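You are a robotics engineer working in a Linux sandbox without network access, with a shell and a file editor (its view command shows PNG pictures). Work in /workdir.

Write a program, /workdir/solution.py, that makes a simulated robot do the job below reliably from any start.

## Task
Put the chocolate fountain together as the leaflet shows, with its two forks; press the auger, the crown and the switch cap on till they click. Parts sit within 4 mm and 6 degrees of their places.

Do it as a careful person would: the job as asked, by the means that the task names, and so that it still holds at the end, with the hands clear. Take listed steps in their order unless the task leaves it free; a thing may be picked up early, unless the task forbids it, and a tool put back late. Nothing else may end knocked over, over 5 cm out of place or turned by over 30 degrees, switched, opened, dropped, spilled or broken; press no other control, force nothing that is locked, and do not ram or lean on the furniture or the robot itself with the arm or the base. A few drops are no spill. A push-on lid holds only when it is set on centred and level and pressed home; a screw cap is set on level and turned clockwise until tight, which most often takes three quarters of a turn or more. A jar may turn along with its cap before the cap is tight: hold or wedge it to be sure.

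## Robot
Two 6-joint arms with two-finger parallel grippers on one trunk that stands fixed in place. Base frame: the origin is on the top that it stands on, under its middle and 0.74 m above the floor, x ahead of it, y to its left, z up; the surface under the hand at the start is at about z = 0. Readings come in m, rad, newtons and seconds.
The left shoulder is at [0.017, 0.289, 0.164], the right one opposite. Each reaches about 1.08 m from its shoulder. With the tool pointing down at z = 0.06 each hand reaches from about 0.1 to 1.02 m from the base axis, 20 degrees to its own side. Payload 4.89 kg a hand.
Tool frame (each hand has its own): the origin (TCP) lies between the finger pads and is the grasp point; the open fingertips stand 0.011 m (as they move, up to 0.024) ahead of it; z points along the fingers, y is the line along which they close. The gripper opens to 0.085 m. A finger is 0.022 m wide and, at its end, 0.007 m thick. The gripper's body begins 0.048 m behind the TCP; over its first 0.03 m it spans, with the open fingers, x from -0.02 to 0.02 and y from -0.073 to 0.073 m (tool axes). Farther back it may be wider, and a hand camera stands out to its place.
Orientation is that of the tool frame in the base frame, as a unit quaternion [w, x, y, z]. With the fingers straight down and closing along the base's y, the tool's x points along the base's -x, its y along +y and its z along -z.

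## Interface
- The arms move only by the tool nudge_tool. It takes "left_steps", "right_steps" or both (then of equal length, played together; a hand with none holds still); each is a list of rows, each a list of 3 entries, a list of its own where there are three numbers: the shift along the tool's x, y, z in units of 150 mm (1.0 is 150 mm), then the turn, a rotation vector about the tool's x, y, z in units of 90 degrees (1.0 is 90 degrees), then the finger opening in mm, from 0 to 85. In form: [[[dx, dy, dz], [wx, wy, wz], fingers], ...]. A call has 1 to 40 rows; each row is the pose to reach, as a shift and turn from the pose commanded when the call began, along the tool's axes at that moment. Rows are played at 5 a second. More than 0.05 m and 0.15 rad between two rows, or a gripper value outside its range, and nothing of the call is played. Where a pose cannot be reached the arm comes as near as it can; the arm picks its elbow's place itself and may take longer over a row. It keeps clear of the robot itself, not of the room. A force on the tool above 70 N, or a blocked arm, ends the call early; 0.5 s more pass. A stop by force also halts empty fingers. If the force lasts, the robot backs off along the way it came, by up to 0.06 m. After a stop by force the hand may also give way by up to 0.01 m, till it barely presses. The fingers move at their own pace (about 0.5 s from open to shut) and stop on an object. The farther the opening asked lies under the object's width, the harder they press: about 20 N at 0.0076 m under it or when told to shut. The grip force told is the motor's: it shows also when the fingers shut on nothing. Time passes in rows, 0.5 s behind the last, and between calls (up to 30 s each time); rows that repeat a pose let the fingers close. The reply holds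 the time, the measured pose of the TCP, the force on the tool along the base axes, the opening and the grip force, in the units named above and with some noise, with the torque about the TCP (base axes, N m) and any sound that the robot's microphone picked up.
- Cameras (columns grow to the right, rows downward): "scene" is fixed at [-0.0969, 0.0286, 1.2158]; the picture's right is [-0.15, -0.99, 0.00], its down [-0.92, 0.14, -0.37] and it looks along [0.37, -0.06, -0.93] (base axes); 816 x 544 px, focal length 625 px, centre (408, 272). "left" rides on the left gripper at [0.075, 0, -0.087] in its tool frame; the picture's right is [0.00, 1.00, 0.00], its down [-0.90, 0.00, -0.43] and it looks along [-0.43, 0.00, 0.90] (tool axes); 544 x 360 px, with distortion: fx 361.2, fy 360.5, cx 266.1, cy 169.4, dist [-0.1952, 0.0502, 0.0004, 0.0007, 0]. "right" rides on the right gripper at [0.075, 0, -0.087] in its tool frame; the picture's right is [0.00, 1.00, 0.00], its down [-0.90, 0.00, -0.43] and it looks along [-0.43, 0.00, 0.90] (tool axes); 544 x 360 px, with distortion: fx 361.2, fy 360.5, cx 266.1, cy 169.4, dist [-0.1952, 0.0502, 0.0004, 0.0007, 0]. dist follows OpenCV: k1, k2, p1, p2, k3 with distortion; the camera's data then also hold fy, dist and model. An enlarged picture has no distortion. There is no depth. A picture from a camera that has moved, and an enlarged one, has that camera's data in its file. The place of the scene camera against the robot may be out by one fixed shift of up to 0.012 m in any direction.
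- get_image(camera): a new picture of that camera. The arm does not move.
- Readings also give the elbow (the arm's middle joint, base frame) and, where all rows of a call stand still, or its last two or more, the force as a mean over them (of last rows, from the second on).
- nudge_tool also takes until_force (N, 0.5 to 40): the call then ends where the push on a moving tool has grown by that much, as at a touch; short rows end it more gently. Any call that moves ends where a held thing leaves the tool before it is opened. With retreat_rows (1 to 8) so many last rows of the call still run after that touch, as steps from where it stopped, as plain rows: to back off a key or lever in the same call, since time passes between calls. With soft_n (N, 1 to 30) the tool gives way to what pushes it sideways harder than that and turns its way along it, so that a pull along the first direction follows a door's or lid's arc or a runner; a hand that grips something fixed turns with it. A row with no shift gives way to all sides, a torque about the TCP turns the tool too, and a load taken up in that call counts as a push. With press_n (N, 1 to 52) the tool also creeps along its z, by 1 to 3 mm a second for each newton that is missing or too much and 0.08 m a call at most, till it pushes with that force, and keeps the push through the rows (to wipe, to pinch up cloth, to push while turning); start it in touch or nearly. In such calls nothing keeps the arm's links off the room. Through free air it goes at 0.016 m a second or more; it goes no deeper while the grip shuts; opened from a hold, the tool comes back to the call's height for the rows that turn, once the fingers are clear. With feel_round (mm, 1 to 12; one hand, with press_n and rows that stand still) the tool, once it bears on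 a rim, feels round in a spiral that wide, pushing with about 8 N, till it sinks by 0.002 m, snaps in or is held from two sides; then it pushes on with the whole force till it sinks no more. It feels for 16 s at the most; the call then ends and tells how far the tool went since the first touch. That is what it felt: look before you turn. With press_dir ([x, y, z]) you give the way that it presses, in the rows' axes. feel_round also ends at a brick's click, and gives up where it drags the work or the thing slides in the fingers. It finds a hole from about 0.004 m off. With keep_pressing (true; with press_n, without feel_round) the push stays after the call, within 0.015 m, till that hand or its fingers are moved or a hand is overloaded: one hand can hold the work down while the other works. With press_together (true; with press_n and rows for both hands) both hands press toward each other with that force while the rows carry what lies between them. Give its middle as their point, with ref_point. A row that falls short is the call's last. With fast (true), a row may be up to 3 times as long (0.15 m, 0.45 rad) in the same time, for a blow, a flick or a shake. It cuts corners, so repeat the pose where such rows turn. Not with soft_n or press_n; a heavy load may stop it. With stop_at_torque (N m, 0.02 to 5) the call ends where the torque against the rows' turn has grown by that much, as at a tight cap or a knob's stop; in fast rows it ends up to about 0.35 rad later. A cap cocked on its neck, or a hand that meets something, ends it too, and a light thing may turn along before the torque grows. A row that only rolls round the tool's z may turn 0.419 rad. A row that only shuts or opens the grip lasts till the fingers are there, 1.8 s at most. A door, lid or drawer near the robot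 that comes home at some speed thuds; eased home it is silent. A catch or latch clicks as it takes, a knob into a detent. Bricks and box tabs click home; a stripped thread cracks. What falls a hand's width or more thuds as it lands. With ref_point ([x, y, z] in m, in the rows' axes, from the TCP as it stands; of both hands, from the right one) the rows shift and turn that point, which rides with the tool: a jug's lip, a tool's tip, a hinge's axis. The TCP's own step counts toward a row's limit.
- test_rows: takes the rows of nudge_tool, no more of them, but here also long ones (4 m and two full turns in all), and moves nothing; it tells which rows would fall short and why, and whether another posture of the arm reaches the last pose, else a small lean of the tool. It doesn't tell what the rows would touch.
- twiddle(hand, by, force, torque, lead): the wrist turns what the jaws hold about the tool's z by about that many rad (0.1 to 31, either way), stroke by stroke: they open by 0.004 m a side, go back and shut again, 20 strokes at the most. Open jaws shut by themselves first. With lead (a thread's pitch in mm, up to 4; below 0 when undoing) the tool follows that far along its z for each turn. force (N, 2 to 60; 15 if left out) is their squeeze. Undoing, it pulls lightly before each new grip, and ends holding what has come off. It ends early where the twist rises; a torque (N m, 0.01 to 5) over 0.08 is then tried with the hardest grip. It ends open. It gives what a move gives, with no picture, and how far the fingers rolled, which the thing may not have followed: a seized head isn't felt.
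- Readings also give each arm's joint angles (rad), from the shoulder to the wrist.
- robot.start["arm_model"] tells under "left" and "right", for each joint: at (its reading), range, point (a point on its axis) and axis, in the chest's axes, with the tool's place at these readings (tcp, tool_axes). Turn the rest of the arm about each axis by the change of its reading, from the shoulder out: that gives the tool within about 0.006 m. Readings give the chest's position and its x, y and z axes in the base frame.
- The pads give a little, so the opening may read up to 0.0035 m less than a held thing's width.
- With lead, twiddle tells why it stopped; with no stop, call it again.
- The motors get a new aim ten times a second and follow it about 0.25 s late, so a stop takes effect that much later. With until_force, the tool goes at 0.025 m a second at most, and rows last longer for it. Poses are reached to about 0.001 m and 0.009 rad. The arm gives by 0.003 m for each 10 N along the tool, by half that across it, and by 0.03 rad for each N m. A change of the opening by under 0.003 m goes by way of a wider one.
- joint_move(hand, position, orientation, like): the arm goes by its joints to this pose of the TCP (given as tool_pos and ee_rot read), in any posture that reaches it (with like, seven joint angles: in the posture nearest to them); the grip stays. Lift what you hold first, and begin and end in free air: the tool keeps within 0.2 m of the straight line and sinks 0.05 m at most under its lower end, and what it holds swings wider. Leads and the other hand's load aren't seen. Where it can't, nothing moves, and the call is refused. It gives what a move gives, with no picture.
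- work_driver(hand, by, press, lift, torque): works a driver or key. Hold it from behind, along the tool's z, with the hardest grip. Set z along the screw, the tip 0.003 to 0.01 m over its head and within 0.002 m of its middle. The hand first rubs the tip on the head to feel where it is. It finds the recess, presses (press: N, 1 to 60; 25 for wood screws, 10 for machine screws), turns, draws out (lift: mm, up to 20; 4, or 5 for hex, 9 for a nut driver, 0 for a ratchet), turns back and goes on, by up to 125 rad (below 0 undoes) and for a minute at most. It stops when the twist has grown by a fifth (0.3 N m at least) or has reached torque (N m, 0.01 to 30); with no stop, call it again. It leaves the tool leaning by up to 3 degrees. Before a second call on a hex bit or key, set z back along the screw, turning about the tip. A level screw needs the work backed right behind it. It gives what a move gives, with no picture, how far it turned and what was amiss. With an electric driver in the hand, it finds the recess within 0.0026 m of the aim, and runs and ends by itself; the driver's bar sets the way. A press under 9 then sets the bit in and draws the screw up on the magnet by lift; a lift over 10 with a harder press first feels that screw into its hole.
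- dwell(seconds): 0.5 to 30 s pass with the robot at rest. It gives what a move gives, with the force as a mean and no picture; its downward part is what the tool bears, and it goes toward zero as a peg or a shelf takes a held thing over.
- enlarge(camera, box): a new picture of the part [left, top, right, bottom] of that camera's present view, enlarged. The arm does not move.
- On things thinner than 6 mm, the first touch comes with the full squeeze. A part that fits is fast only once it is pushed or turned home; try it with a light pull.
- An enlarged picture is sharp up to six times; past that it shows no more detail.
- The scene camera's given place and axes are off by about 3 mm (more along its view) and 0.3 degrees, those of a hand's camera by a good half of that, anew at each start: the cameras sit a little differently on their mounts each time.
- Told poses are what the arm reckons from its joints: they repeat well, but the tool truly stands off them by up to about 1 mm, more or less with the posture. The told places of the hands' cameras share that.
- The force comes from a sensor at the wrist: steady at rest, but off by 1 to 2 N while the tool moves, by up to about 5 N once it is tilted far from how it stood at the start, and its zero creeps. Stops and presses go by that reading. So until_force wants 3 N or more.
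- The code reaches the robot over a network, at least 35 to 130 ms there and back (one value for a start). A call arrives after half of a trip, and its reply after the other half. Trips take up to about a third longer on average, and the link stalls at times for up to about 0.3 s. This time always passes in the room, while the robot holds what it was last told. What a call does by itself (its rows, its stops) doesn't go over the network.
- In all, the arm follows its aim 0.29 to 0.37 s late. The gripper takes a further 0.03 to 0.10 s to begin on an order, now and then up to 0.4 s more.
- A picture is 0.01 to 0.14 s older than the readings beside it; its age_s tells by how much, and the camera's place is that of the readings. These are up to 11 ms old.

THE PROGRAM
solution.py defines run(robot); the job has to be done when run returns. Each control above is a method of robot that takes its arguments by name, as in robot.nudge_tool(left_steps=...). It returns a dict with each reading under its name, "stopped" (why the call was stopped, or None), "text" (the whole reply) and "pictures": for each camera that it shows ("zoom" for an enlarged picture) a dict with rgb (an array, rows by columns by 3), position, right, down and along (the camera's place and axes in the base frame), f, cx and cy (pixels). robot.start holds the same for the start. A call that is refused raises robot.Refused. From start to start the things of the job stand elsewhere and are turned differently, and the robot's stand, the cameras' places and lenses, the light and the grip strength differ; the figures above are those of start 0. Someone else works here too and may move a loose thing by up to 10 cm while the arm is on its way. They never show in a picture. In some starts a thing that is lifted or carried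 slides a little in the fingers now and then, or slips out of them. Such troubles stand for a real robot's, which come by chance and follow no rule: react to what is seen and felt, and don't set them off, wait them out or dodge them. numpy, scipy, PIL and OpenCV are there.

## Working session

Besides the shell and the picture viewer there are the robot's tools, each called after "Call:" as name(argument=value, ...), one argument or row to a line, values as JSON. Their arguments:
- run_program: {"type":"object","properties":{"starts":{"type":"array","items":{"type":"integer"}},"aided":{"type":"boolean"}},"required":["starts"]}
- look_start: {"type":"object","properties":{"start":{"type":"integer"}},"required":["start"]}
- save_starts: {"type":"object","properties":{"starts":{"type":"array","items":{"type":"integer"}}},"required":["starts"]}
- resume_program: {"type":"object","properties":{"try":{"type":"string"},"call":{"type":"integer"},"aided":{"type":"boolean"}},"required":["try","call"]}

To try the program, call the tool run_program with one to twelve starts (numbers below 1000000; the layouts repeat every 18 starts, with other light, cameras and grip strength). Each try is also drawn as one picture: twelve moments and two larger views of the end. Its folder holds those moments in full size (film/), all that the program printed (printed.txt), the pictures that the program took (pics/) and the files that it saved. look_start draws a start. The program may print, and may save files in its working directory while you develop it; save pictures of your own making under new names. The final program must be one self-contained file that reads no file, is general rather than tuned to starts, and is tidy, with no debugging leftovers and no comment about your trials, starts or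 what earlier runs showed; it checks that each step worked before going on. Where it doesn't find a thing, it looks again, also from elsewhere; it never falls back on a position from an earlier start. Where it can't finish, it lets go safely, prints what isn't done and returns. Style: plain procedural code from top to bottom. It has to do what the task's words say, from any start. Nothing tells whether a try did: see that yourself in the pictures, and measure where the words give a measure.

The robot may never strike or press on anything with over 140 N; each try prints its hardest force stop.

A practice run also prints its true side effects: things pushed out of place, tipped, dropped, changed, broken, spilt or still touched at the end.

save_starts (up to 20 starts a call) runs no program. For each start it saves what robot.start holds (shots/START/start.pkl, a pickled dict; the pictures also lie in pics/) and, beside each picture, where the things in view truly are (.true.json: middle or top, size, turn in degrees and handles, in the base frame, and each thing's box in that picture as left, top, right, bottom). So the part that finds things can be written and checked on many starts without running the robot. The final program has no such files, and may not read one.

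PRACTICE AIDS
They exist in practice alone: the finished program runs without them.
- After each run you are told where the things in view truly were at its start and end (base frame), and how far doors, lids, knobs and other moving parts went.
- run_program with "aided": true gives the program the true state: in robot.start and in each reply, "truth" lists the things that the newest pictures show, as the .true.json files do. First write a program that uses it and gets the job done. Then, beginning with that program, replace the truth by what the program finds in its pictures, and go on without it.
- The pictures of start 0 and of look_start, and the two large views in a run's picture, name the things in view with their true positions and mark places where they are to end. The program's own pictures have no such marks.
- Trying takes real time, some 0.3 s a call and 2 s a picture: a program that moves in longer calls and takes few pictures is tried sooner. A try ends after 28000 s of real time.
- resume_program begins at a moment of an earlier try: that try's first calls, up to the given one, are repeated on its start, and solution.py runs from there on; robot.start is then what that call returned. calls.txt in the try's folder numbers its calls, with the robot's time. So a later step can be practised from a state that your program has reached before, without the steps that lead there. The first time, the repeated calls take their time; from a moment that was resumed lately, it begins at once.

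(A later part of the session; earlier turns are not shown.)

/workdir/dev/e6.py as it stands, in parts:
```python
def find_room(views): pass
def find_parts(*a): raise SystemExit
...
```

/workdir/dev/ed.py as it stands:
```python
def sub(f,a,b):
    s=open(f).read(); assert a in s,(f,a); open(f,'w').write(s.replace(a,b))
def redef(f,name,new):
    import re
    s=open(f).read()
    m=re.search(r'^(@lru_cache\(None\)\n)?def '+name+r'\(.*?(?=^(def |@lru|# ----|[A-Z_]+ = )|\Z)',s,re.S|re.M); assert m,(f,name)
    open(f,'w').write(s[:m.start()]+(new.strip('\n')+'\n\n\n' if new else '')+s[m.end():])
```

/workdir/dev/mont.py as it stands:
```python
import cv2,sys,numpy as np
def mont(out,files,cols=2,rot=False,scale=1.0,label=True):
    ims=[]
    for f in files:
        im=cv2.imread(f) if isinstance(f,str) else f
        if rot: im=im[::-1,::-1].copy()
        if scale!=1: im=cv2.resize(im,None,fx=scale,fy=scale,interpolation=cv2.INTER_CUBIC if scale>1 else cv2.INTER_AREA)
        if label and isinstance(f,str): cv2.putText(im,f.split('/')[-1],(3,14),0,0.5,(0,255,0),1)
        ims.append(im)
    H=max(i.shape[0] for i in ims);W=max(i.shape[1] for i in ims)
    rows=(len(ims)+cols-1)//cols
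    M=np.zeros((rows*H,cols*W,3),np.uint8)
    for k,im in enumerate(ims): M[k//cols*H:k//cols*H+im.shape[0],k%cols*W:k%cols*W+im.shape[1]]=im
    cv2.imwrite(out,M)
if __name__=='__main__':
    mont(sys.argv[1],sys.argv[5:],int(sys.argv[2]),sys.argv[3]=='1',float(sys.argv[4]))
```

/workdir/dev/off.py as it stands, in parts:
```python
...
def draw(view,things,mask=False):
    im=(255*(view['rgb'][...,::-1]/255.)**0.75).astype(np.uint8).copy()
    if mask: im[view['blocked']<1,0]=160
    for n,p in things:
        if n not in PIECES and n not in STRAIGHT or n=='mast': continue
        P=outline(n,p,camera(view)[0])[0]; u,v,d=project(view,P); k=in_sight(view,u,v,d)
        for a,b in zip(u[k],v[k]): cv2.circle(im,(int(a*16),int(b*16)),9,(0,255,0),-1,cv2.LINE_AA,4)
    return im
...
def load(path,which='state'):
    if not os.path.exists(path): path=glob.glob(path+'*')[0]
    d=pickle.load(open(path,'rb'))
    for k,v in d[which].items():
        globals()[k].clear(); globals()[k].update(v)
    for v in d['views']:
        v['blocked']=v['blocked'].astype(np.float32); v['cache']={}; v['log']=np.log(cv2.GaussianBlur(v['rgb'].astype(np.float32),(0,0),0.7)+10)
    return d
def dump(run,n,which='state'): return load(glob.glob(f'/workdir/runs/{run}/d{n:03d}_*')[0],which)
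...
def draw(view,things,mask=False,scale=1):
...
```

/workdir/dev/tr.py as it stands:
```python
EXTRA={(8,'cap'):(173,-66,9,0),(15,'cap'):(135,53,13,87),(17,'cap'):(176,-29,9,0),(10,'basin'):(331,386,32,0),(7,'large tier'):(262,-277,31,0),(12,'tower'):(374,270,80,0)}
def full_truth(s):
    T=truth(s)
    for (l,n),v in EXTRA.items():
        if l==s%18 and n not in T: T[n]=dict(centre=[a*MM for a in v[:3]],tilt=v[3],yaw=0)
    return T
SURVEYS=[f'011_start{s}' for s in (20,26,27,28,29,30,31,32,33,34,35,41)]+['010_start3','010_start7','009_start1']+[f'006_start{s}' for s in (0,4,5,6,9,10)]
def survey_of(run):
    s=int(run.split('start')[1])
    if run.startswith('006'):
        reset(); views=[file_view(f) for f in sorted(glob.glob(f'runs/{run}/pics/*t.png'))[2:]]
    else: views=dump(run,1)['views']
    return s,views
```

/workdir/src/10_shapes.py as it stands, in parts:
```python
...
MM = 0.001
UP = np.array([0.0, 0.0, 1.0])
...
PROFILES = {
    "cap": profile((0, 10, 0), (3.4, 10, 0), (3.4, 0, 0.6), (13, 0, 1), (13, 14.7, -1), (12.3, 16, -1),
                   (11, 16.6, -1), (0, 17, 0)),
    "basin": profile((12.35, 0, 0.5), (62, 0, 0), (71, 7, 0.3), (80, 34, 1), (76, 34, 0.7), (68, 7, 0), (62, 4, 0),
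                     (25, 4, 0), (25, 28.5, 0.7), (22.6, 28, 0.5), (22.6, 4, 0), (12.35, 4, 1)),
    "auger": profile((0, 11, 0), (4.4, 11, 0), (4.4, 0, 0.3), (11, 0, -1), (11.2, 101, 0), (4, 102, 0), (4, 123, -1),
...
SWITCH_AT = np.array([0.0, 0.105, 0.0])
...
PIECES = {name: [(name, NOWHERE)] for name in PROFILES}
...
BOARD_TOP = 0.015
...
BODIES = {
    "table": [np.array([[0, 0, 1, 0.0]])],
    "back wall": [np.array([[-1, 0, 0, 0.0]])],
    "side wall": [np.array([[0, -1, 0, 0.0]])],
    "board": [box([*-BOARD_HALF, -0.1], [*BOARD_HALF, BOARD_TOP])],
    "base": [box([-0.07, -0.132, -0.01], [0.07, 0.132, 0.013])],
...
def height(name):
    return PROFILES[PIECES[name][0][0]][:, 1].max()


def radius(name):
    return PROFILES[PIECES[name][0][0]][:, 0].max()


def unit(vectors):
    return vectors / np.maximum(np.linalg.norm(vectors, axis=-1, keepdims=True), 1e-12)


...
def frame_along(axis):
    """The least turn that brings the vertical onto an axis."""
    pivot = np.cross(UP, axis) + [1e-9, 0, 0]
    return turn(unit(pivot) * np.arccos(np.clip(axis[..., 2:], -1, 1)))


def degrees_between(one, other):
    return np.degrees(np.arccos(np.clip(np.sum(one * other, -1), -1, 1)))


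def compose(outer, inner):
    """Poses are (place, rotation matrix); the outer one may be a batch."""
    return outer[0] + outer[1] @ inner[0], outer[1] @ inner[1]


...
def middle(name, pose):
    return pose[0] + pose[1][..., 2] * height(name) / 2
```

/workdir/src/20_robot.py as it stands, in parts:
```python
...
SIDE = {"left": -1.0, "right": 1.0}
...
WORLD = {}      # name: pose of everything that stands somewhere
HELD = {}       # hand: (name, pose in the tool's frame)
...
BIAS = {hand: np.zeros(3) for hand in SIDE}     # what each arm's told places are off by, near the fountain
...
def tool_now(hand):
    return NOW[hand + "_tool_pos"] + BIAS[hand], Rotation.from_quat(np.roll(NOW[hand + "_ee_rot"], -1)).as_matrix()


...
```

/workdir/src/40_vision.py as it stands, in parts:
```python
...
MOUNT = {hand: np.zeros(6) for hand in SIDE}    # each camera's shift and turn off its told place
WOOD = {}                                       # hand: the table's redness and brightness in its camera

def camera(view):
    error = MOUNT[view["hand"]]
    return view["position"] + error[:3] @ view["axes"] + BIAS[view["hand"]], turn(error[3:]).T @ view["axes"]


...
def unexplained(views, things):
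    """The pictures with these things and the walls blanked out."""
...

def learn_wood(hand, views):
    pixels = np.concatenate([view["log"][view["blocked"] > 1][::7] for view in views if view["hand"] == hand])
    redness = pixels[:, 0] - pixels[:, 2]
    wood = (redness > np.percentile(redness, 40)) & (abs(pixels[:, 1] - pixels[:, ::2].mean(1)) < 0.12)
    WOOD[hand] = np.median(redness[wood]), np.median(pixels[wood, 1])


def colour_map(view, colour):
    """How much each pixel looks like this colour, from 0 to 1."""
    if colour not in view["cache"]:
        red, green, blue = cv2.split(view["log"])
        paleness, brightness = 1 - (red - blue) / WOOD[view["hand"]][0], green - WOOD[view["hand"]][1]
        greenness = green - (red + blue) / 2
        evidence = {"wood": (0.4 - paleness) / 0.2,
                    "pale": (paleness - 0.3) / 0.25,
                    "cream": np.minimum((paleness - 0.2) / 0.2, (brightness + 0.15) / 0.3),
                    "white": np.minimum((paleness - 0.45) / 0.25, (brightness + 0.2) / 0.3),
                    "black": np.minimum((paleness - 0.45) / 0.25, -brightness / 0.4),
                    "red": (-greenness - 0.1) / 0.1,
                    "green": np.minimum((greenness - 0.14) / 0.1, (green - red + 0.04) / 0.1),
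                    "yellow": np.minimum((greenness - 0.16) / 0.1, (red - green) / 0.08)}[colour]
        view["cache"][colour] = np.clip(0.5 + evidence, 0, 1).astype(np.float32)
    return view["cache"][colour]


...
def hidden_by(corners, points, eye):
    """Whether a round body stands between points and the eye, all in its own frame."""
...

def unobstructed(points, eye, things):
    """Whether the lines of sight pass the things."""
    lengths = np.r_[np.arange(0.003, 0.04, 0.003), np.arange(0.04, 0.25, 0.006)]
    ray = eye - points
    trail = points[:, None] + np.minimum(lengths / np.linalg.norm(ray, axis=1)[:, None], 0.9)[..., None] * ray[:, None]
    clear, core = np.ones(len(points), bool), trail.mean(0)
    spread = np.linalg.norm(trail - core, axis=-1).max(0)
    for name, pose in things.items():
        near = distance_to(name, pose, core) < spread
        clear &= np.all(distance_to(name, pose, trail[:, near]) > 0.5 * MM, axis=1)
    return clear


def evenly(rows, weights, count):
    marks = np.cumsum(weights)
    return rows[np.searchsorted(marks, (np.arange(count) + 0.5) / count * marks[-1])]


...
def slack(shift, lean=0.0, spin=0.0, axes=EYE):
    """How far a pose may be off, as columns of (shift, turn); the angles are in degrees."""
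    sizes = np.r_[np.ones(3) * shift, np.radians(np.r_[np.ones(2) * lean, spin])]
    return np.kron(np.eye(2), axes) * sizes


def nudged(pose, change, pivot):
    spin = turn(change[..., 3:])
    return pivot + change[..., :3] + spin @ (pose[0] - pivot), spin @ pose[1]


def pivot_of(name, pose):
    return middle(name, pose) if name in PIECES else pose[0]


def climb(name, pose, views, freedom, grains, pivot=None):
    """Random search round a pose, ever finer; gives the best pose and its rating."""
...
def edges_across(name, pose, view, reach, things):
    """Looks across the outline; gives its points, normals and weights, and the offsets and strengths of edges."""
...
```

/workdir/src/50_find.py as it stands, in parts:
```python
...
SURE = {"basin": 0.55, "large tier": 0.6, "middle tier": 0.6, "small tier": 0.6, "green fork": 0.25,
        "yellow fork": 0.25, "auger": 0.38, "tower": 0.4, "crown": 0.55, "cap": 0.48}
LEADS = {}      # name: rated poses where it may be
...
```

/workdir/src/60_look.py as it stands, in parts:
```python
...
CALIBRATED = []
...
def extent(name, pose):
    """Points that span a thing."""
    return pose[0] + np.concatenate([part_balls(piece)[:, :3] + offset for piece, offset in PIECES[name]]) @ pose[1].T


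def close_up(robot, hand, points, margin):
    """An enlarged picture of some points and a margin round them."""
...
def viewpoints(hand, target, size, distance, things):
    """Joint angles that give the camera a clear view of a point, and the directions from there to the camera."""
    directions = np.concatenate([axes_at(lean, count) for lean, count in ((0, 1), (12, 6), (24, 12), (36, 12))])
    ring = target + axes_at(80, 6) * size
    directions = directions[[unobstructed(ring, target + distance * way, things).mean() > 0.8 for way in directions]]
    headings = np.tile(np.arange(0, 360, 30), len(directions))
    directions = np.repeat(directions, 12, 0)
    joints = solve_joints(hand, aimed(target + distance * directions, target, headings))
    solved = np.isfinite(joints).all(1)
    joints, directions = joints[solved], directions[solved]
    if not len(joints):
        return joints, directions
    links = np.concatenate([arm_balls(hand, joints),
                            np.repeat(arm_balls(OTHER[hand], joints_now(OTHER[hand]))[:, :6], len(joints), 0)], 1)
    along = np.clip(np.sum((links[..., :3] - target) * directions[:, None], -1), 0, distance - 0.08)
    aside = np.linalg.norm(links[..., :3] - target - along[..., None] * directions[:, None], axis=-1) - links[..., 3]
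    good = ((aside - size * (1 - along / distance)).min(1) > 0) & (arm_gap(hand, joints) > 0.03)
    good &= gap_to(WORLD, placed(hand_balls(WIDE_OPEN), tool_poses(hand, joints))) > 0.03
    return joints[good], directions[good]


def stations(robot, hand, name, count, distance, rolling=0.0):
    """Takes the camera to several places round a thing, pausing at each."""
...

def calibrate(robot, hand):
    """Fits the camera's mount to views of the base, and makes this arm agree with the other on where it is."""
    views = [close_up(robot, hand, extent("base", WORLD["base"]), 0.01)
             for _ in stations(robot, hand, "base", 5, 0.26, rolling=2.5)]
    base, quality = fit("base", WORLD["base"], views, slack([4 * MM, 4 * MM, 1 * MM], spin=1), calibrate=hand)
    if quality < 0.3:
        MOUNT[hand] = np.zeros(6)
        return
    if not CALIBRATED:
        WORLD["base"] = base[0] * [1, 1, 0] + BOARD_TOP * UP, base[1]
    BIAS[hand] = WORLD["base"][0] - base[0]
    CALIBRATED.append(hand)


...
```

View /workdir/tmp/a.png

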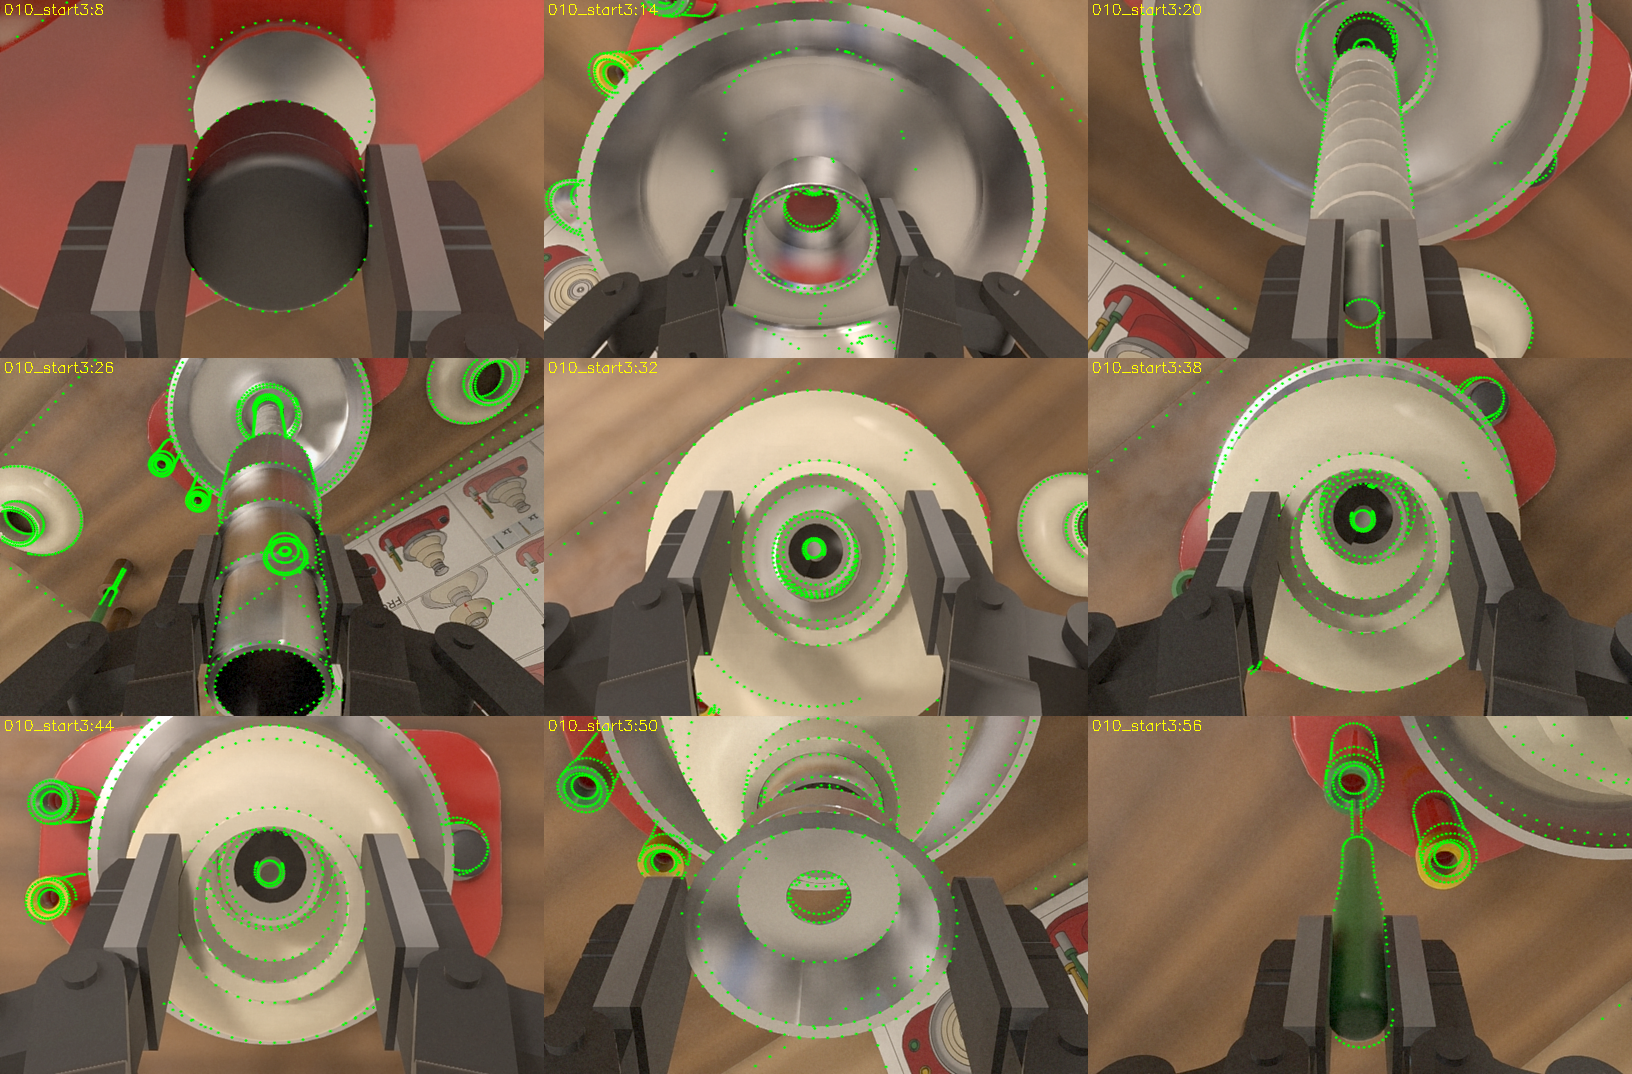

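```bash
cd /workdir; cp -r src tmp/src_v1; cat > tmp/p1.py <<'EOF'
exec(open('dev/ed.py').read())
V='src/40_vision.py'
sub(V,"WOOD = {}                                       # hand: the table's redness and brightness in its camera",
      "MOUNT_SLACK = np.array([1.5 * MM, 1.5 * MM, 2.5 * MM, 0.003, 0.003, 0.003])\nWOOD = {}                                       # hand: the table's colour in its camera")
redef(V,'learn_wood','''
def shades(pixels):
    """Redness, greenness and brightness."""
    red, green, blue = np.moveaxis(pixels, -1, 0)
    return np.stack([red - blue, green - (red + blue) / 2, green], -1)


def learn_wood(hand, views):
    pixels = shades(np.concatenate([view["log"][view["blocked"] > 1][::7] for view in views if view["hand"] == hand]))
    wood = (pixels[:, 0] > np.percentile(pixels[:, 0], 40)) & (abs(pixels[:, 1] - np.median(pixels[:, 1])) < 0.1)
    WOOD[hand] = np.median(pixels[wood], 0)
''')
redef(V,'colour_map','''
def colour_map(view, colour):
    """How much each pixel looks like this colour, from 0 to 1."""
    if colour not in view["cache"]:
        redness, greenness, brightness = np.moveaxis(shades(view["log"]) - WOOD[view["hand"]], -1, 0)
        plain = (0.15 - abs(greenness)) / 0.1
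        evidence = {"wood": [(redness + 0.22) / 0.1],
                    "pale": [(-0.16 - redness) / 0.14, plain],
                    "cream": [(-0.12 - redness) / 0.1, (brightness + 0.1) / 0.3, plain],
                    "white": [(-0.24 - redness) / 0.14, (brightness + 0.2) / 0.3, plain],
                    "black": [(-0.22 - redness) / 0.14, (0.2 - brightness) / 0.4, plain],
                    "red": [(-0.14 - greenness) / 0.1],
                    "green": [(greenness - 0.1) / 0.1, (0.2 - redness) / 0.2],
                    "yellow": [(greenness - 0.12) / 0.1, (redness - 0.25) / 0.2]}[colour]
        view["cache"][colour] = np.clip(0.5 + np.min(evidence, 0), 0, 1).astype(np.float32)
    return view["cache"][colour]
''')
redef(V,'unobstructed','''
def unobstructed(points, eye, things):
    """Whether the lines of sight pass the things."""
    clear = np.ones(len(points), bool)
    for name, pose in things.items():
        local, local_eye = (points - pose[0]) @ pose[1], (eye - pose[0]) @ pose[1]
        for planes in BODIES.get(name, ()):
            here, there = (ends @ planes[:, :3].T - planes[:, 3] + 2.5 * MM for ends in (local, local_eye))
            shares = here / np.where(here == there, 1e-9, here - there)
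            clear &= np.where(here > there, shares, 0).max(1) >= np.where(here > there, 1, np.minimum(shares, 1)).min(1)
        for piece, offset in PIECES.get(name, ()):
            centre = offset + height(piece) / 2 * UP - local
            near = np.linalg.norm(np.cross(centre, unit(local_eye - local)), axis=1) < np.hypot(radius(piece), height(piece) / 2)
            if near.any():
                clear[near] &= ~hidden_by(PROFILES[piece], local[near] - offset, local_eye - offset)
    return clear
''')
redef(V,'fit','''
def mount_gains(view, points, normals):
    """How far points seem to move along the normals for each unit of the camera mount's slack."""
    eye, axes = camera(view)
    return np.c_[normals @ axes.T, np.cross(points - eye, normals) @ axes.T] * -MOUNT_SLACK


def fit(name, pose, views, freedom, pivot=None, calibrate=None):
    """Least squares on the nearest edges; gives the pose and the share of the outline that lies on edges.

    Each picture may be a little off by itself.  With `calibrate` (a hand), that camera's mount is fitted as well."""
    pivot = pivot_of(name, pose) if pivot is None else pivot
    things = {**WORLD, **{held: compose(tool_now(hand), grip) for hand, (held, grip) in HELD.items()}}
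    things = {other: things[other] for other in things
              if other not in (name, "table", "back wall", "side wall") and name not in dict(PIECES.get(other, ()))}
    sights = [pivot - camera(view)[0] for view in views]
    wobbles = [frame_along(unit(sight)) * [0.3 * MM * (len(views) > 1), 0.3 * MM * (len(views) > 1),
                                           0.1 * MM / radius(name) * np.linalg.norm(sight) * (not calibrate)]
               for sight in sights]
    solution, fitted, quality = np.zeros(12 + 3 * len(views)), pose, 0.0
    if calibrate:
        solution[6:12] = MOUNT[calibrate] / MOUNT_SLACK
    for reach in (2 * MM, 1 * MM, 0.6 * MM):
        found = []
        for k, (view, wobble) in enumerate(zip(views, wobbles)):
            own = slice(12 + 3 * k, 15 + 3 * k)
            edges = edges_across(name, (fitted[0] + wobble @ solution[own], fitted[1]), view, reach, things)
            if edges:
                points, normals, *rest = edges
                gains = np.zeros((len(points), len(solution)))
                gains[:, :6] = np.c_[normals, np.cross(points - pivot, normals)] @ freedom
                gains[:, 6:12] = mount_gains(view, points, normals) * bool(calibrate)
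                gains[:, own] = normals @ wobble
                found.append((gains, gains @ solution, *rest))
        if not found:
            return pose, 0.0
        for width in reach * np.array([0.6, 0.5, 0.4, 0.3, 0.3]):
            matrix, pull, matched = np.eye(len(solution)), np.zeros(len(solution)), np.zeros(2)
            for gains, before, weights, where, strengths, pixel in found:
                wanted = where + before[:, None]
                votes = strengths * np.exp(-0.5 * ((wanted - (gains @ solution)[:, None]) / np.hypot(width, pixel / 2)) ** 2)
                trust = 40 * weights / (votes.sum(1) + 0.15) / ((0.25 * MM) ** 2 + pixel ** 2 / 4)
                matrix += gains.T @ (gains * (trust * votes.sum(1))[:, None])
                pull += gains.T @ (trust * (votes * wanted).sum(1))
                matched += weights @ votes.max(1), weights.sum()
            solution, quality = np.linalg.solve(matrix, pull), matched[0] / (matched[1] + 0.05)
        fitted = nudged(pose, freedom @ solution[:6], pivot)
        if calibrate:
            MOUNT[calibrate] = solution[6:12] * MOUNT_SLACK
    return fitted, quality
''')
L='src/60_look.py'
redef(L,'calibrate','''
def fit_mount(hand, views):
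    """Fits a camera's mount to its views of the base; gives the base's pose and the fit's quality."""
    base, freedom = WORLD["base"], slack([4 * MM, 4 * MM, 1 * MM], spin=1)
    gains, misses = [], []
    for view in views:
        seen = climb("base", base, [view], slack(4 * MM, spin=0.7), [3 * MM, 1.5 * MM, 0.7 * MM])[0]
        seen, quality = fit("base", seen, [view], slack(1.5 * MM, spin=0.4))
        points = np.repeat([SWITCH_AT + 0.013 * UP, 0.07 * UP, -SWITCH_AT + 0.06 * UP], 2, 0)
        points, moved = base[0] + points @ base[1].T, seen[0] + points @ seen[1].T
        normals = unit(np.cross(np.tile(view["axes"][:2], (3, 1)), points - camera(view)[0]))
        weight = quality ** 2 / (0.2 * MM)
        gains.append(weight * np.c_[np.c_[normals, np.cross(points - base[0], normals)] @ freedom,
                                    mount_gains(view, points, normals)])
        misses.append(weight * np.sum((moved - points) * normals, 1))
    gains, misses = np.concatenate(gains), np.concatenate(misses)
    solution = np.linalg.solve(gains.T @ gains + np.eye(12), gains.T @ misses)
    MOUNT[hand] = solution[6:] * MOUNT_SLACK
    return fit("base", nudged(base, freedom @ solution[:6], base[0]), views, freedom, base[0], calibrate=hand)


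def calibrate(robot, hand):
    """Measures the camera's mount, and makes this arm agree with the other on where the base is."""
    views = [close_up(robot, hand, extent("base", WORLD["base"]), 0.01)
             for _ in stations(robot, hand, "base", 5, 0.26, rolling=2.5)]
    base, quality = fit_mount(hand, views) if len(views) > 2 else (None, 0.0)
    if quality < 0.3:
        MOUNT[hand] = np.zeros(6)
        return
    if not CALIBRATED:
        WORLD["base"] = base[0] * [1, 1, 0] + BOARD_TOP * UP, base[1]
    BIAS[hand] = WORLD["base"][0] - base[0]
    CALIBRATED.append(hand)
''')
EOF
python3 tmp/p1.py; cat > dev/t5.py <<'EOF'
exec(open('/workdir/dev/off.py').read())
for run in sys.argv[1:]:
  for n,h in ((2,'left'),(3,'right')):
    if not glob.glob(f'runs/{run}/d00{n}_cal*'): continue
    d=dump(run,n,'before')
    for hh in SIDE: learn_wood(hh,dump(run,1)['views'])
    W=dict(WOOD); d=dump(run,n,'before'); WOOD.update(W)
    for k in range(3):
        MOUNT[h]=np.zeros(6); t=time.time()
        b,q=fit_mount(h,d['views'])
        print(run,h,(MOUNT[h]*1000).round(1),(b[0]*1000).round(1),'yaw %.2f q%.2f'%(np.degrees(b[1][1,0]),q),'%.1fs'%(time.time()-t))
EOF
export OMP_NUM_THREADS=1 OPENBLAS_NUM_THREADS=1; python3 dev/t5.py 010_start3 010_start7 009_start1 009_start3 008_start1 008_start3
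```

```text
Traceback (most recent call last):
  File "/workdir/dev/t5.py", line 10, in <module>
    b,q=fit_mount(h,d['views'])
        ~~~~~~~~~^^^^^^^^^^^^^^
  File "/workdir/src/60_look.py", line 119, in fit_mount
    seen = climb("base", base, [view], slack(4 * MM, spin=0.7), [3 * MM, 1.5 * MM, 0.7 * MM])[0]
           ~~~~~^^^^^^^^^^^^^^^^^^^^^^^^^^^^^^^^^^^^^^^^^^^^^^^^^^^^^^^^^^^^^^^^^^^^^^^^^^^^^
  File "/workdir/src/40_vision.py", line 321, in climb
    ratings = rate(name, nudged(pose, tries @ freedom.T, pivot), views, grain)
  File "/workdir/src/40_vision.py", line 277, in rate
    return sum(rate(piece, (poses[0] + poses[1] @ offset, poses[1]), views, grain, every)
           ~~~^^^^^^^^^^^^^^^^^^^^^^^^^^^^^^^^^^^^^^^^^^^^^^^^^^^^^^^^^^^^^^^^^^^^^^^^^^^
  File "/workdir/src/40_vision.py", line 277, in <genexpr>
    return sum(rate(piece, (poses[0] + poses[1] @ offset, poses[1]), views, grain, every)
               ~~~~^^^^^^^^^^^^^^^^^^^^^^^^^^^^^^^^^^^^^^^^^^^^^^^^^^^^^^^^^^^^^^^^^^^^^^
  File "/workdir/src/40_vision.py", line 295, in rate
    tint = sample(colour_map(view, COLOURS[name]), *on_face[:2]) if name in COLOURS else 1
                  ~~~~~~~~~~^^^^^^^^^^^^^^^^^^^^^
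  File "/workdir/src/40_vision.py", line 110, in colour_map
    redness, greenness, brightness = np.moveaxis(shades(view["log"]) - WOOD[view["hand"]], -1, 0)
                                                 ~~~~~~~~~~~~~~~~~~~~^~~~~~~~~~~~~~~~~~~~
ValueError: operands could not be broadcast together with shapes (358,544,3) (2,) 
```

```bash
cd /workdir; cat >> dev/off.py <<'EOF'
_W={}
def dump(run,n,which='state'):
    d=load(glob.glob(f'/workdir/runs/{run}/d{n:03d}_*')[0],which)
    if not WOOD or len(WOOD['left'])!=3:
        if run not in _W:
            v=load(glob.glob(f'/workdir/runs/{run}/d001_*')[0])['views']
            for h in SIDE: learn_wood(h,v)
            _W[run]=dict(WOOD); d=load(glob.glob(f'/workdir/runs/{run}/d{n:03d}_*')[0],which)
        WOOD.update(_W[run])
    return d
EOF
sed -i '/learn_wood/d; /W=dict/d' dev/t5.py
export OMP_NUM_THREADS=1 OPENBLAS_NUM_THREADS=1; python3 dev/t5.py 010_start3 010_start7 009_start1 009_start3 008_start1 008_start3
```

```text
010_start3 left [-1.2 -0.8 -4.1 -2.   0.2 -1. ] [333.1  39.4  15.4] yaw 0.04 q0.53 0.8s
010_start3 left [-1.3 -0.8 -4.1 -2.   0.3 -1.1] [333.1  39.4  15.4] yaw 0.04 q0.53 0.5s
010_start3 left [-1.3 -0.8 -4.1 -2.   0.3 -1.1] [333.1  39.4  15.4] yaw 0.04 q0.53 0.5s
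010_start3 right [0.2 1.4 0.4 4.9 1.6 0.6] [333.2  39.5  15.9] yaw 0.07 q0.57 0.7s
010_start3 right [0.2 1.4 0.4 4.9 1.6 0.6] [333.2  39.5  15.9] yaw 0.07 q0.57 0.5s
010_start3 right [0.3 1.4 0.4 4.9 1.6 0.6] [333.2  39.5  15.9] yaw 0.07 q0.57 0.5s
010_start7 left [ 1.5  2.8 -1.  -2.1  1.8 -0.6] [331.9  39.7  15.3] yaw 0.14 q0.50 0.7s
010_start7 left [ 1.5  2.7 -1.  -2.1  1.8 -0.6] [331.9  39.7  15.3] yaw 0.14 q0.50 0.5s
010_start7 left [ 1.5  2.8 -1.  -2.1  1.8 -0.6] [331.9  39.7  15.3] yaw 0.14 q0.50 0.5s
010_start7 right [0.7 0.2 1.  2.9 4.9 2. ] [332.9  39.2  16.2] yaw -0.24 q0.50 0.7s
010_start7 right [0.7 0.2 1.  2.9 4.9 2. ] [332.9  39.2  16.2] yaw -0.24 q0.50 0.5s
010_start7 right [0.7 0.2 1.  2.9 4.9 2. ] [332.9  39.2  16.2] yaw -0.24 q0.50 0.5s
009_start1 left [ 4.5  3.3 -4.1 -1.5 -0.3  0.6] [334.   39.1  16.8] yaw 0.18 q0.40 0.7s
009_start1 left [ 4.5  3.3 -4.1 -1.5 -0.4  0.6] [334.   39.1  16.7] yaw 0.17 q0.41 0.5s
009_start1 left [ 4.5  3.3 -4.1 -1.5 -0.4  0.6] [334.   39.1  16.7] yaw 0.17 q0.41 0.5s
008_start1 left [ 0.5  1.2 -0.3 -1.2  0.7  1.9] [333.3  39.5  15.1] yaw 0.28 q0.51 0.8s
008_start1 left [ 0.5  1.2 -0.3 -1.3  0.7  1.9] [333.3  39.5  15.1] yaw 0.28 q0.51 0.5s
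008_start1 left [ 0.5  1.2 -0.3 -1.2  0.8  1.8] [333.3  39.5  15.1] yaw 0.28 q0.51 0.5s
```

```bash
cd /workdir; export OMP_NUM_THREADS=1 OPENBLAS_NUM_THREADS=1; cat > tmp/q.py <<'EOF'
exec(open('/workdir/dev/off.py').read())
ims=[]
for run in ('009_start1','008_start1'):
    d=dump(run,2,'before'); print(WORLD['base'][0])
    b,q=fit_mount('left',d['views'])
    for v in d['views']:
        ims.append(draw(v,[('base',b)])); print(run, fit('base',b,[v],slack(1*MM))[1], v['position'], v['age_s'] if 'age_s' in v else None)
mont('tmp/a.png',ims[:9],3)
EOF
python3 tmp/q.py; grep calib runs/009_start1/printed.txt runs/008_start1/printed.txt
```

```text
[0.3323 0.0368 0.015 ]
009_start1 0.513026145713134 [ 0.333  -0.0697  0.2941] 0.046
009_start1 0.4997748767164752 [0.4246 0.0897 0.2944] 0.029
009_start1 0.5293720663968993 [0.2409 0.0891 0.2939] 0.025
009_start1 0.48935570814691076 [0.1803 0.0361 0.2665] 0.037
009_start1 0.588972890805196 [0.3334 0.1887 0.2674] 0.028
[0.3322 0.0367 0.015 ]
008_start1 0.5848624977786786 [0.385  0.1283 0.293 ] 0.031
008_start1 0.39920607225128973 [ 0.4652 -0.0401  0.2656] 0.022
008_start1 0.5020348248106536 [ 0.242 -0.017  0.294] 0.023
008_start1 0.6033576651185134 [ 0.3303 -0.117   0.2668] 0.034
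008_start1 0.5434131417731013 [0.2004 0.1123 0.2652] 0.035
runs/009_start1/printed.txt:  47    70   calibrate #2 right mount [ 2.1  1.  -1.6 -0.2 -3.2  1.4] bias [ 0.   0.  -1.3] base [333.9  39.   15. ] t0.0 base q0.61 d[1.6 2.1 1.3] 
runs/008_start1/printed.txt:  47    69   calibrate #2 left mount [-0.1  0.7 -0.  -3.5  3.   2.5] bias [0. 0. 0.] base [333.3  39.3  15. ] t0.0 base q0.55 d[ 1.1  2.6 -0. ] 
```

View /workdir/tmp/a.png

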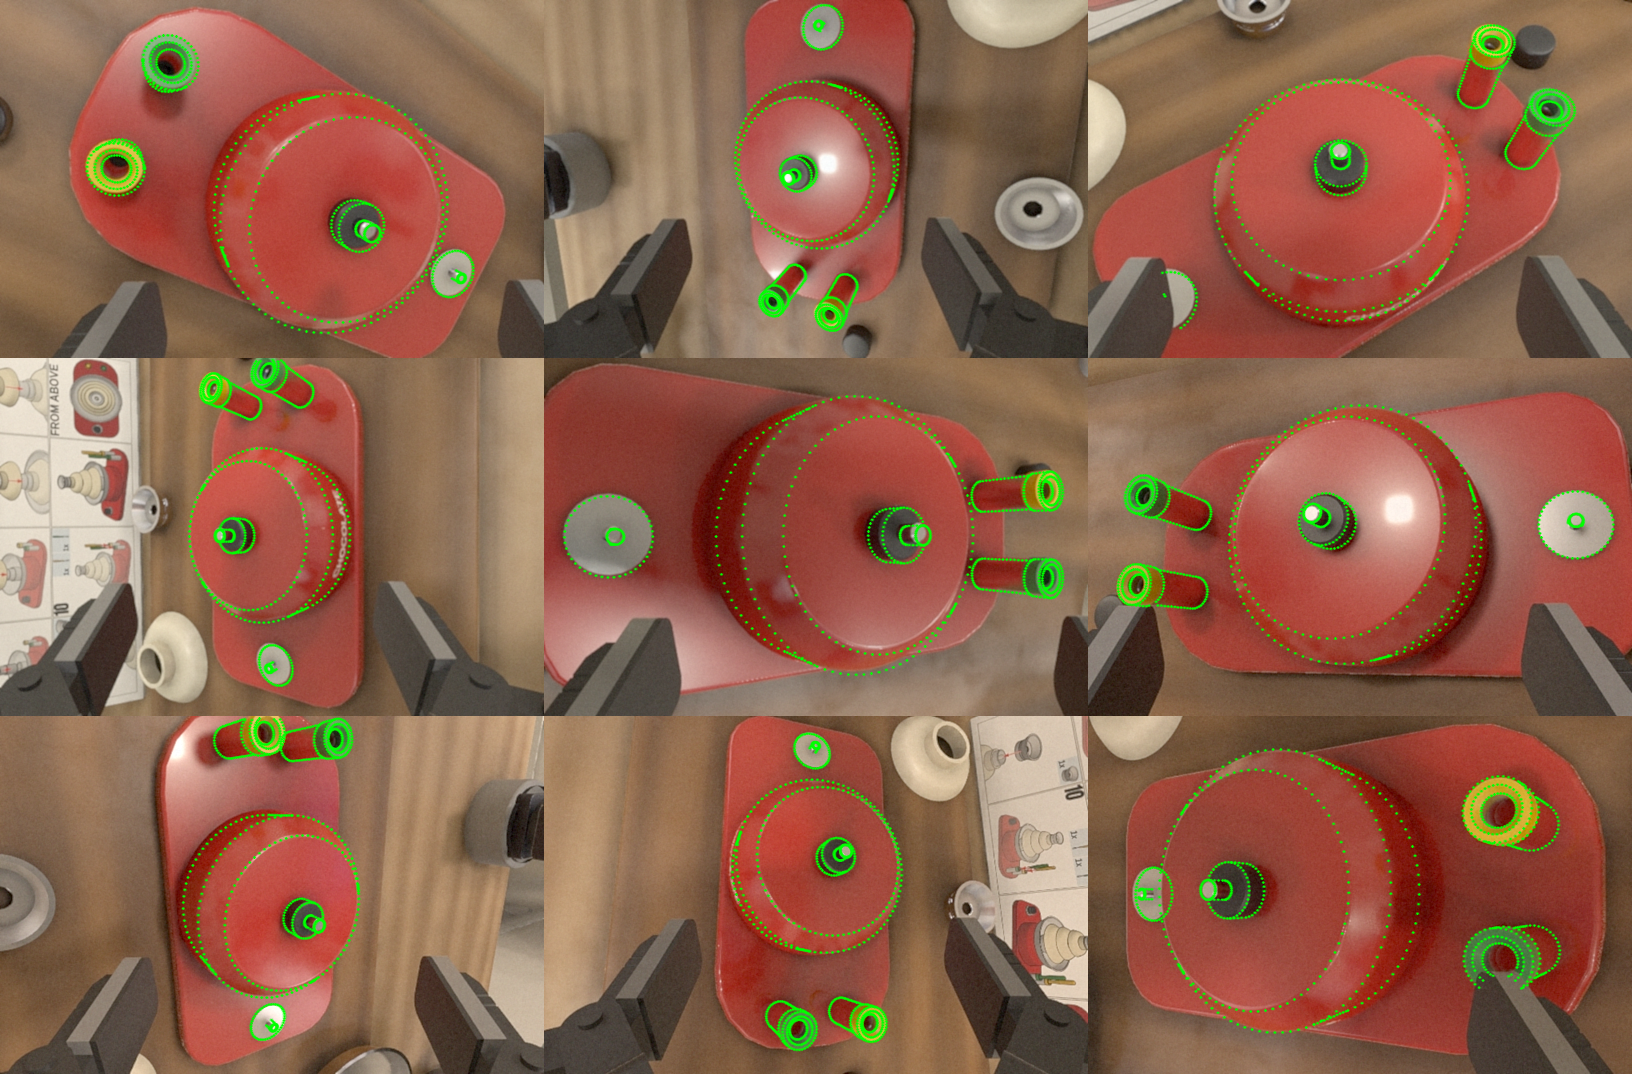

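```bash
cd /workdir; cat > dev/t1.py <<'EOF'
exec(open('/workdir/dev/off.py').read()); exec(open('/workdir/dev/tr.py').read())
runs=SURVEYS[int(sys.argv[1])::2] if sys.argv[1] in '01' else sys.argv[1:]
for run in runs:
    s,views=survey_of(run); T=full_truth(s)
    for h in SIDE: learn_wood(h,views)
    t=time.time(); ok=find_room(views); line='%s (%d) %s'%(run,s%18,ok)
    line+=' '+str([(((WORLD[n][0]-WORLD['base'][0])*1000).round().astype(int).tolist()[:2],round(float(np.degrees(np.arctan2(WORLD[n][1][1,0],WORLD[n][1][0,0]))))) for n in ('board','leaflet','back wall','side wall')])
    find_parts(list(SURE),views); line+=' %.0fs\n    '%(time.time()-t)
    for n in SURE:
        if n not in WORLD: line+=' ***%s none'%n; continue
        F=LEADS[n]; c=middle(n,WORLD[n]); e=np.linalg.norm(c-T[n]['centre'])*1000; tl=degrees_between(WORLD[n][1][:,2],UP)
        line+=' %s %.2f'%(n[:3],F[0][0])
        if e>9 or abs(tl-T[n]['tilt'])>10: line+=' ***(e%.0f at %s t%.0f/%d; %s)'%(e,(c*1000).round(),tl,T[n]['tilt'],['%.2f:%.0f'%(r,np.linalg.norm(middle(n,p)-T[n]['centre'])*1000) for r,p in F[:5]])
    print(line,flush=True)
    mont(f'tmp/s{s}.png',[draw(v,WORLD.items(),True) for v in unexplained(views,WORLD)],3,True)
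EOF
export OMP_NUM_THREADS=1 OPENBLAS_NUM_THREADS=1; python3 dev/t1.py 0 > tmp/o0 2>&1 & python3 dev/t1.py 1 > tmp/o1 2>&1; wait; cat tmp/o0 tmp/o1
```

```text
011_start20 (2) True [([27, -6], 0), ([217, -11], 0), ([415, 1], 0), ([1, 604], 0)] 17s
     bas 0.76 lar 0.78 mid 0.79 sma 0.77 gre 0.53 yel 0.58 aug 0.59 tow 0.38 cro 0.51 cap 0.62
011_start27 (9) True [([27, 15], 0), ([220, 19], 0), ([412, 6], 0), ([-1, 604], 0)] 19s
     bas 0.76 lar 0.74 mid 0.79 sma 0.75 gre 0.54 yel 0.60 aug 0.57 tow 0.39 cro 0.41 ***(e377 at [-70. 277.  27.] t121/74; ['0.41:377', '0.39:764', '0.38:565', '0.37:550', '0.36:558']) cap 0.68
011_start29 (11) True [([27, 6], 0), ([207, -13], 0), ([412, 3], 0), ([1, 607], 0)] 15s
     bas 0.73 lar 0.68 mid 0.76 sma 0.65 gre 0.54 yel 0.53 aug 0.65 tow 0.38 cro 0.69 cap 0.55
011_start31 (13) True [([27, 3], 0), ([214, 15], 1), ([415, -1], 0), ([1, 602], 0)] 12s
     bas 0.73 ***(e10 at [223. 204.  41.] t8/0; ['0.73:10', '0.71:2', '0.71:1', '0.65:11', '0.63:14']) lar 0.79 mid 0.77 sma 0.76 gre 0.58 yel 0.58 aug 0.63 tow 0.42 cro 0.70 cap 0.55
011_start33 (15) True [([27, -3], 0), ([216, -14], 1), ([414, -3], 0), ([0, 604], 0)] 15s
     bas 0.76 lar 0.77 mid 0.77 sma 0.75 gre 0.54 yel 0.62 aug 0.54 tow 0.35 cro 0.69 cap 0.56
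011_start35 (17) True [([27, 0], 0), ([209, -70], -3), ([415, -1], 0), ([5, 605], 0)] 14s
     bas 0.73 lar 0.70 mid 0.73 sma 0.73 gre 0.50 yel 0.53 aug 0.57 tow 0.30 cro 0.66 cap 0.50
010_start3 (3) True [([27, -6], 0), ([210, 84], -3), ([413, 4], 0), ([-1, 603], 0)] 17s
     bas 0.69 lar 0.75 mid 0.75 sma 0.60 gre 0.51 yel 0.61 aug 0.51 tow 0.34 ***(e1034 at [ 712. -628.   25.] t101/0; ['0.34:1034', '0.33:1039', '0.33:1032', '0.31:1', '0.29:1044']) cro 0.66 cap 0.55
009_start1 (1) True [([27, 0], 0), ([212, -7], 2), ([413, -3], 0), ([1, 604], 0)] 14s
     bas 0.72 lar 0.78 mid 0.75 sma 0.71 gre 0.50 yel 0.57 aug 0.58 tow 0.39 cro 0.65 cap 0.62
006_start4 (4) True [([27, -3], 0), ([207, -4], 1), ([413, -1], 0), ([-2, 606], 0)] 14s
     bas 0.73 lar 0.74 mid 0.70 sma 0.66 gre 0.40 yel 0.45 aug 0.48 tow 0.32 cro 0.57 cap 0.56
006_start6 (6) True [([27, 6], 0), ([216, -10], 0), ([414, 6], 0), ([1, 607], 0)] 13s
     bas 0.75 lar 0.73 mid 0.70 sma 0.78 gre 0.53 yel 0.57 aug 0.65 tow 0.43 cro 0.64 cap 0.57
006_start10 (10) True [([27, -9], 0), ([211, -20], 2), ([414, 0], 0), ([0, 603], 0)] 13s
     bas 0.74 lar 0.79 mid 0.78 sma 0.71 gre 0.54 yel 0.58 aug 0.63 tow 0.42 cro 0.66 cap 0.60
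011_start26 (8) True [([27, -6], 0), ([213, -73], 1), ([415, -2], 0), ([1, 608], 0)] 12s
     bas 0.71 lar 0.77 mid 0.61 sma 0.75 gre 0.56 yel 0.55 aug 0.48 tow 0.45 cro 0.58 cap 0.65
011_start28 (10) True [([27, -6], 0), ([211, -19], 2), ([413, -3], 0), ([2, 602], 0)] 13s
     bas 0.72 lar 0.77 mid 0.76 sma 0.72 gre 0.51 yel 0.56 aug 0.65 tow 0.36 cro 0.68 cap 0.61
011_start30 (12) True [([30, 9], 0), ([211, 0], 0), ([414, 0], 0), ([0, 604], 1)] 13s
     bas 0.74 lar 0.74 mid 0.72 sma 0.64 gre 0.61 yel 0.58 aug 0.57 tow 0.39 cro 0.59 cap 0.43 ***(e3 at [536. 192.  13.] t105/87; ['0.43:4', '0.35:4', '0.35:860', '0.35:4', '0.35:4'])
011_start32 (14) True [([30, 3], 0), ([210, -16], -4), ([415, -1], 0), ([-1, 606], 0)] 15s
     bas 0.76 lar 0.69 mid 0.80 sma 0.77 gre 0.49 yel 0.62 aug 0.63 tow 0.43 cro 0.51 ***(e773 at [ 647. -629.   29.] t118/35; ['0.51:773', '0.50:779', '0.49:758', '0.44:764', '0.42:752']) cap 0.61
011_start34 (16) True [([24, -6], 0), ([216, 18], 0), ([414, -1], 0), ([0, 606], 0)] 16s
     bas 0.72 lar 0.69 mid 0.78 sma 0.62 gre 0.49 yel 0.53 aug 0.48 tow 0.35 ***(e1069 at [ 684. -639.   26.] t102/0; ['0.35:1069', '0.32:15', '0.29:1069', '0.29:1069', '0.28:1055']) cro 0.70 cap 0.64
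011_start41 (5) True [([24, -6], 0), ([218, -16], -1), ([414, -2], 0), ([-1, 604], 0)] 13s
     bas 0.75 lar 0.74 mid 0.72 sma 0.71 gre 0.54 yel 0.61 aug 0.57 tow 0.34 ***(e10 at [ -7. 184.  22.] t90/95; ['0.34:9', '0.29:5', '0.28:1016', '0.24:14']) cro 0.73 cap 0.62
010_start7 (7) True [([27, 9], 1), ([211, -2], 1), ([413, 1], 1), ([4, 605], 0)] 19s
     bas 0.69 lar 0.74 mid 0.69 sma 0.67 gre 0.43 yel 0.51 aug 0.44 tow 0.37 cro 0.51 cap 0.49 ***(e535 at [ 718. -193.   13.] t90/0; ['0.49:535', '0.37:537', '0.36:4', '0.35:685', '0.34:697'])
006_start0 (0) True [([30, -6], 0), ([219, 6], 1), ([415, -1], 0), ([0, 605], 0)] 11s
     bas 0.70 lar 0.73 mid 0.78 sma 0.68 gre 0.59 yel 0.66 aug 0.61 tow 0.43 cro 0.76 cap 0.69
006_start5 (5) True [([27, -15], 0), ([218, -16], -1), ([414, 0], 0), ([0, 604], 0)] 13s
     bas 0.72 lar 0.71 mid 0.70 sma 0.75 gre 0.55 yel 0.66 aug 0.60 tow 0.37 ***(e10 at [ -7. 184.  22.] t89/95; ['0.37:10', '0.31:5', '0.30:1033', '0.29:1019', '0.27:1026']) cro 0.67 cap 0.55
006_start9 (9) True [([27, 12], 1), ([220, 12], 1), ([415, 2], 1), ([0, 605], 0)] 14s
     bas 0.75 lar 0.68 mid 0.70 sma 0.68 gre 0.47 yel 0.51 aug 0.41 tow 0.42 cro 0.35 ***(e554 at [ 202. -568.   26.] t118/74; ['0.35:554', '0.33:555', '0.31:561', '0.27:341', '0.26:375']) cap 0.52
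```

```bash
cd /workdir; export OMP_NUM_THREADS=1 OPENBLAS_NUM_THREADS=1; python3 dev/t1.py 011_start27 > /dev/null; python3 -c "
import cv2; print(cv2.imread('tmp/s27.png').shape)"
```

```text
(1080, 1632, 3)
```

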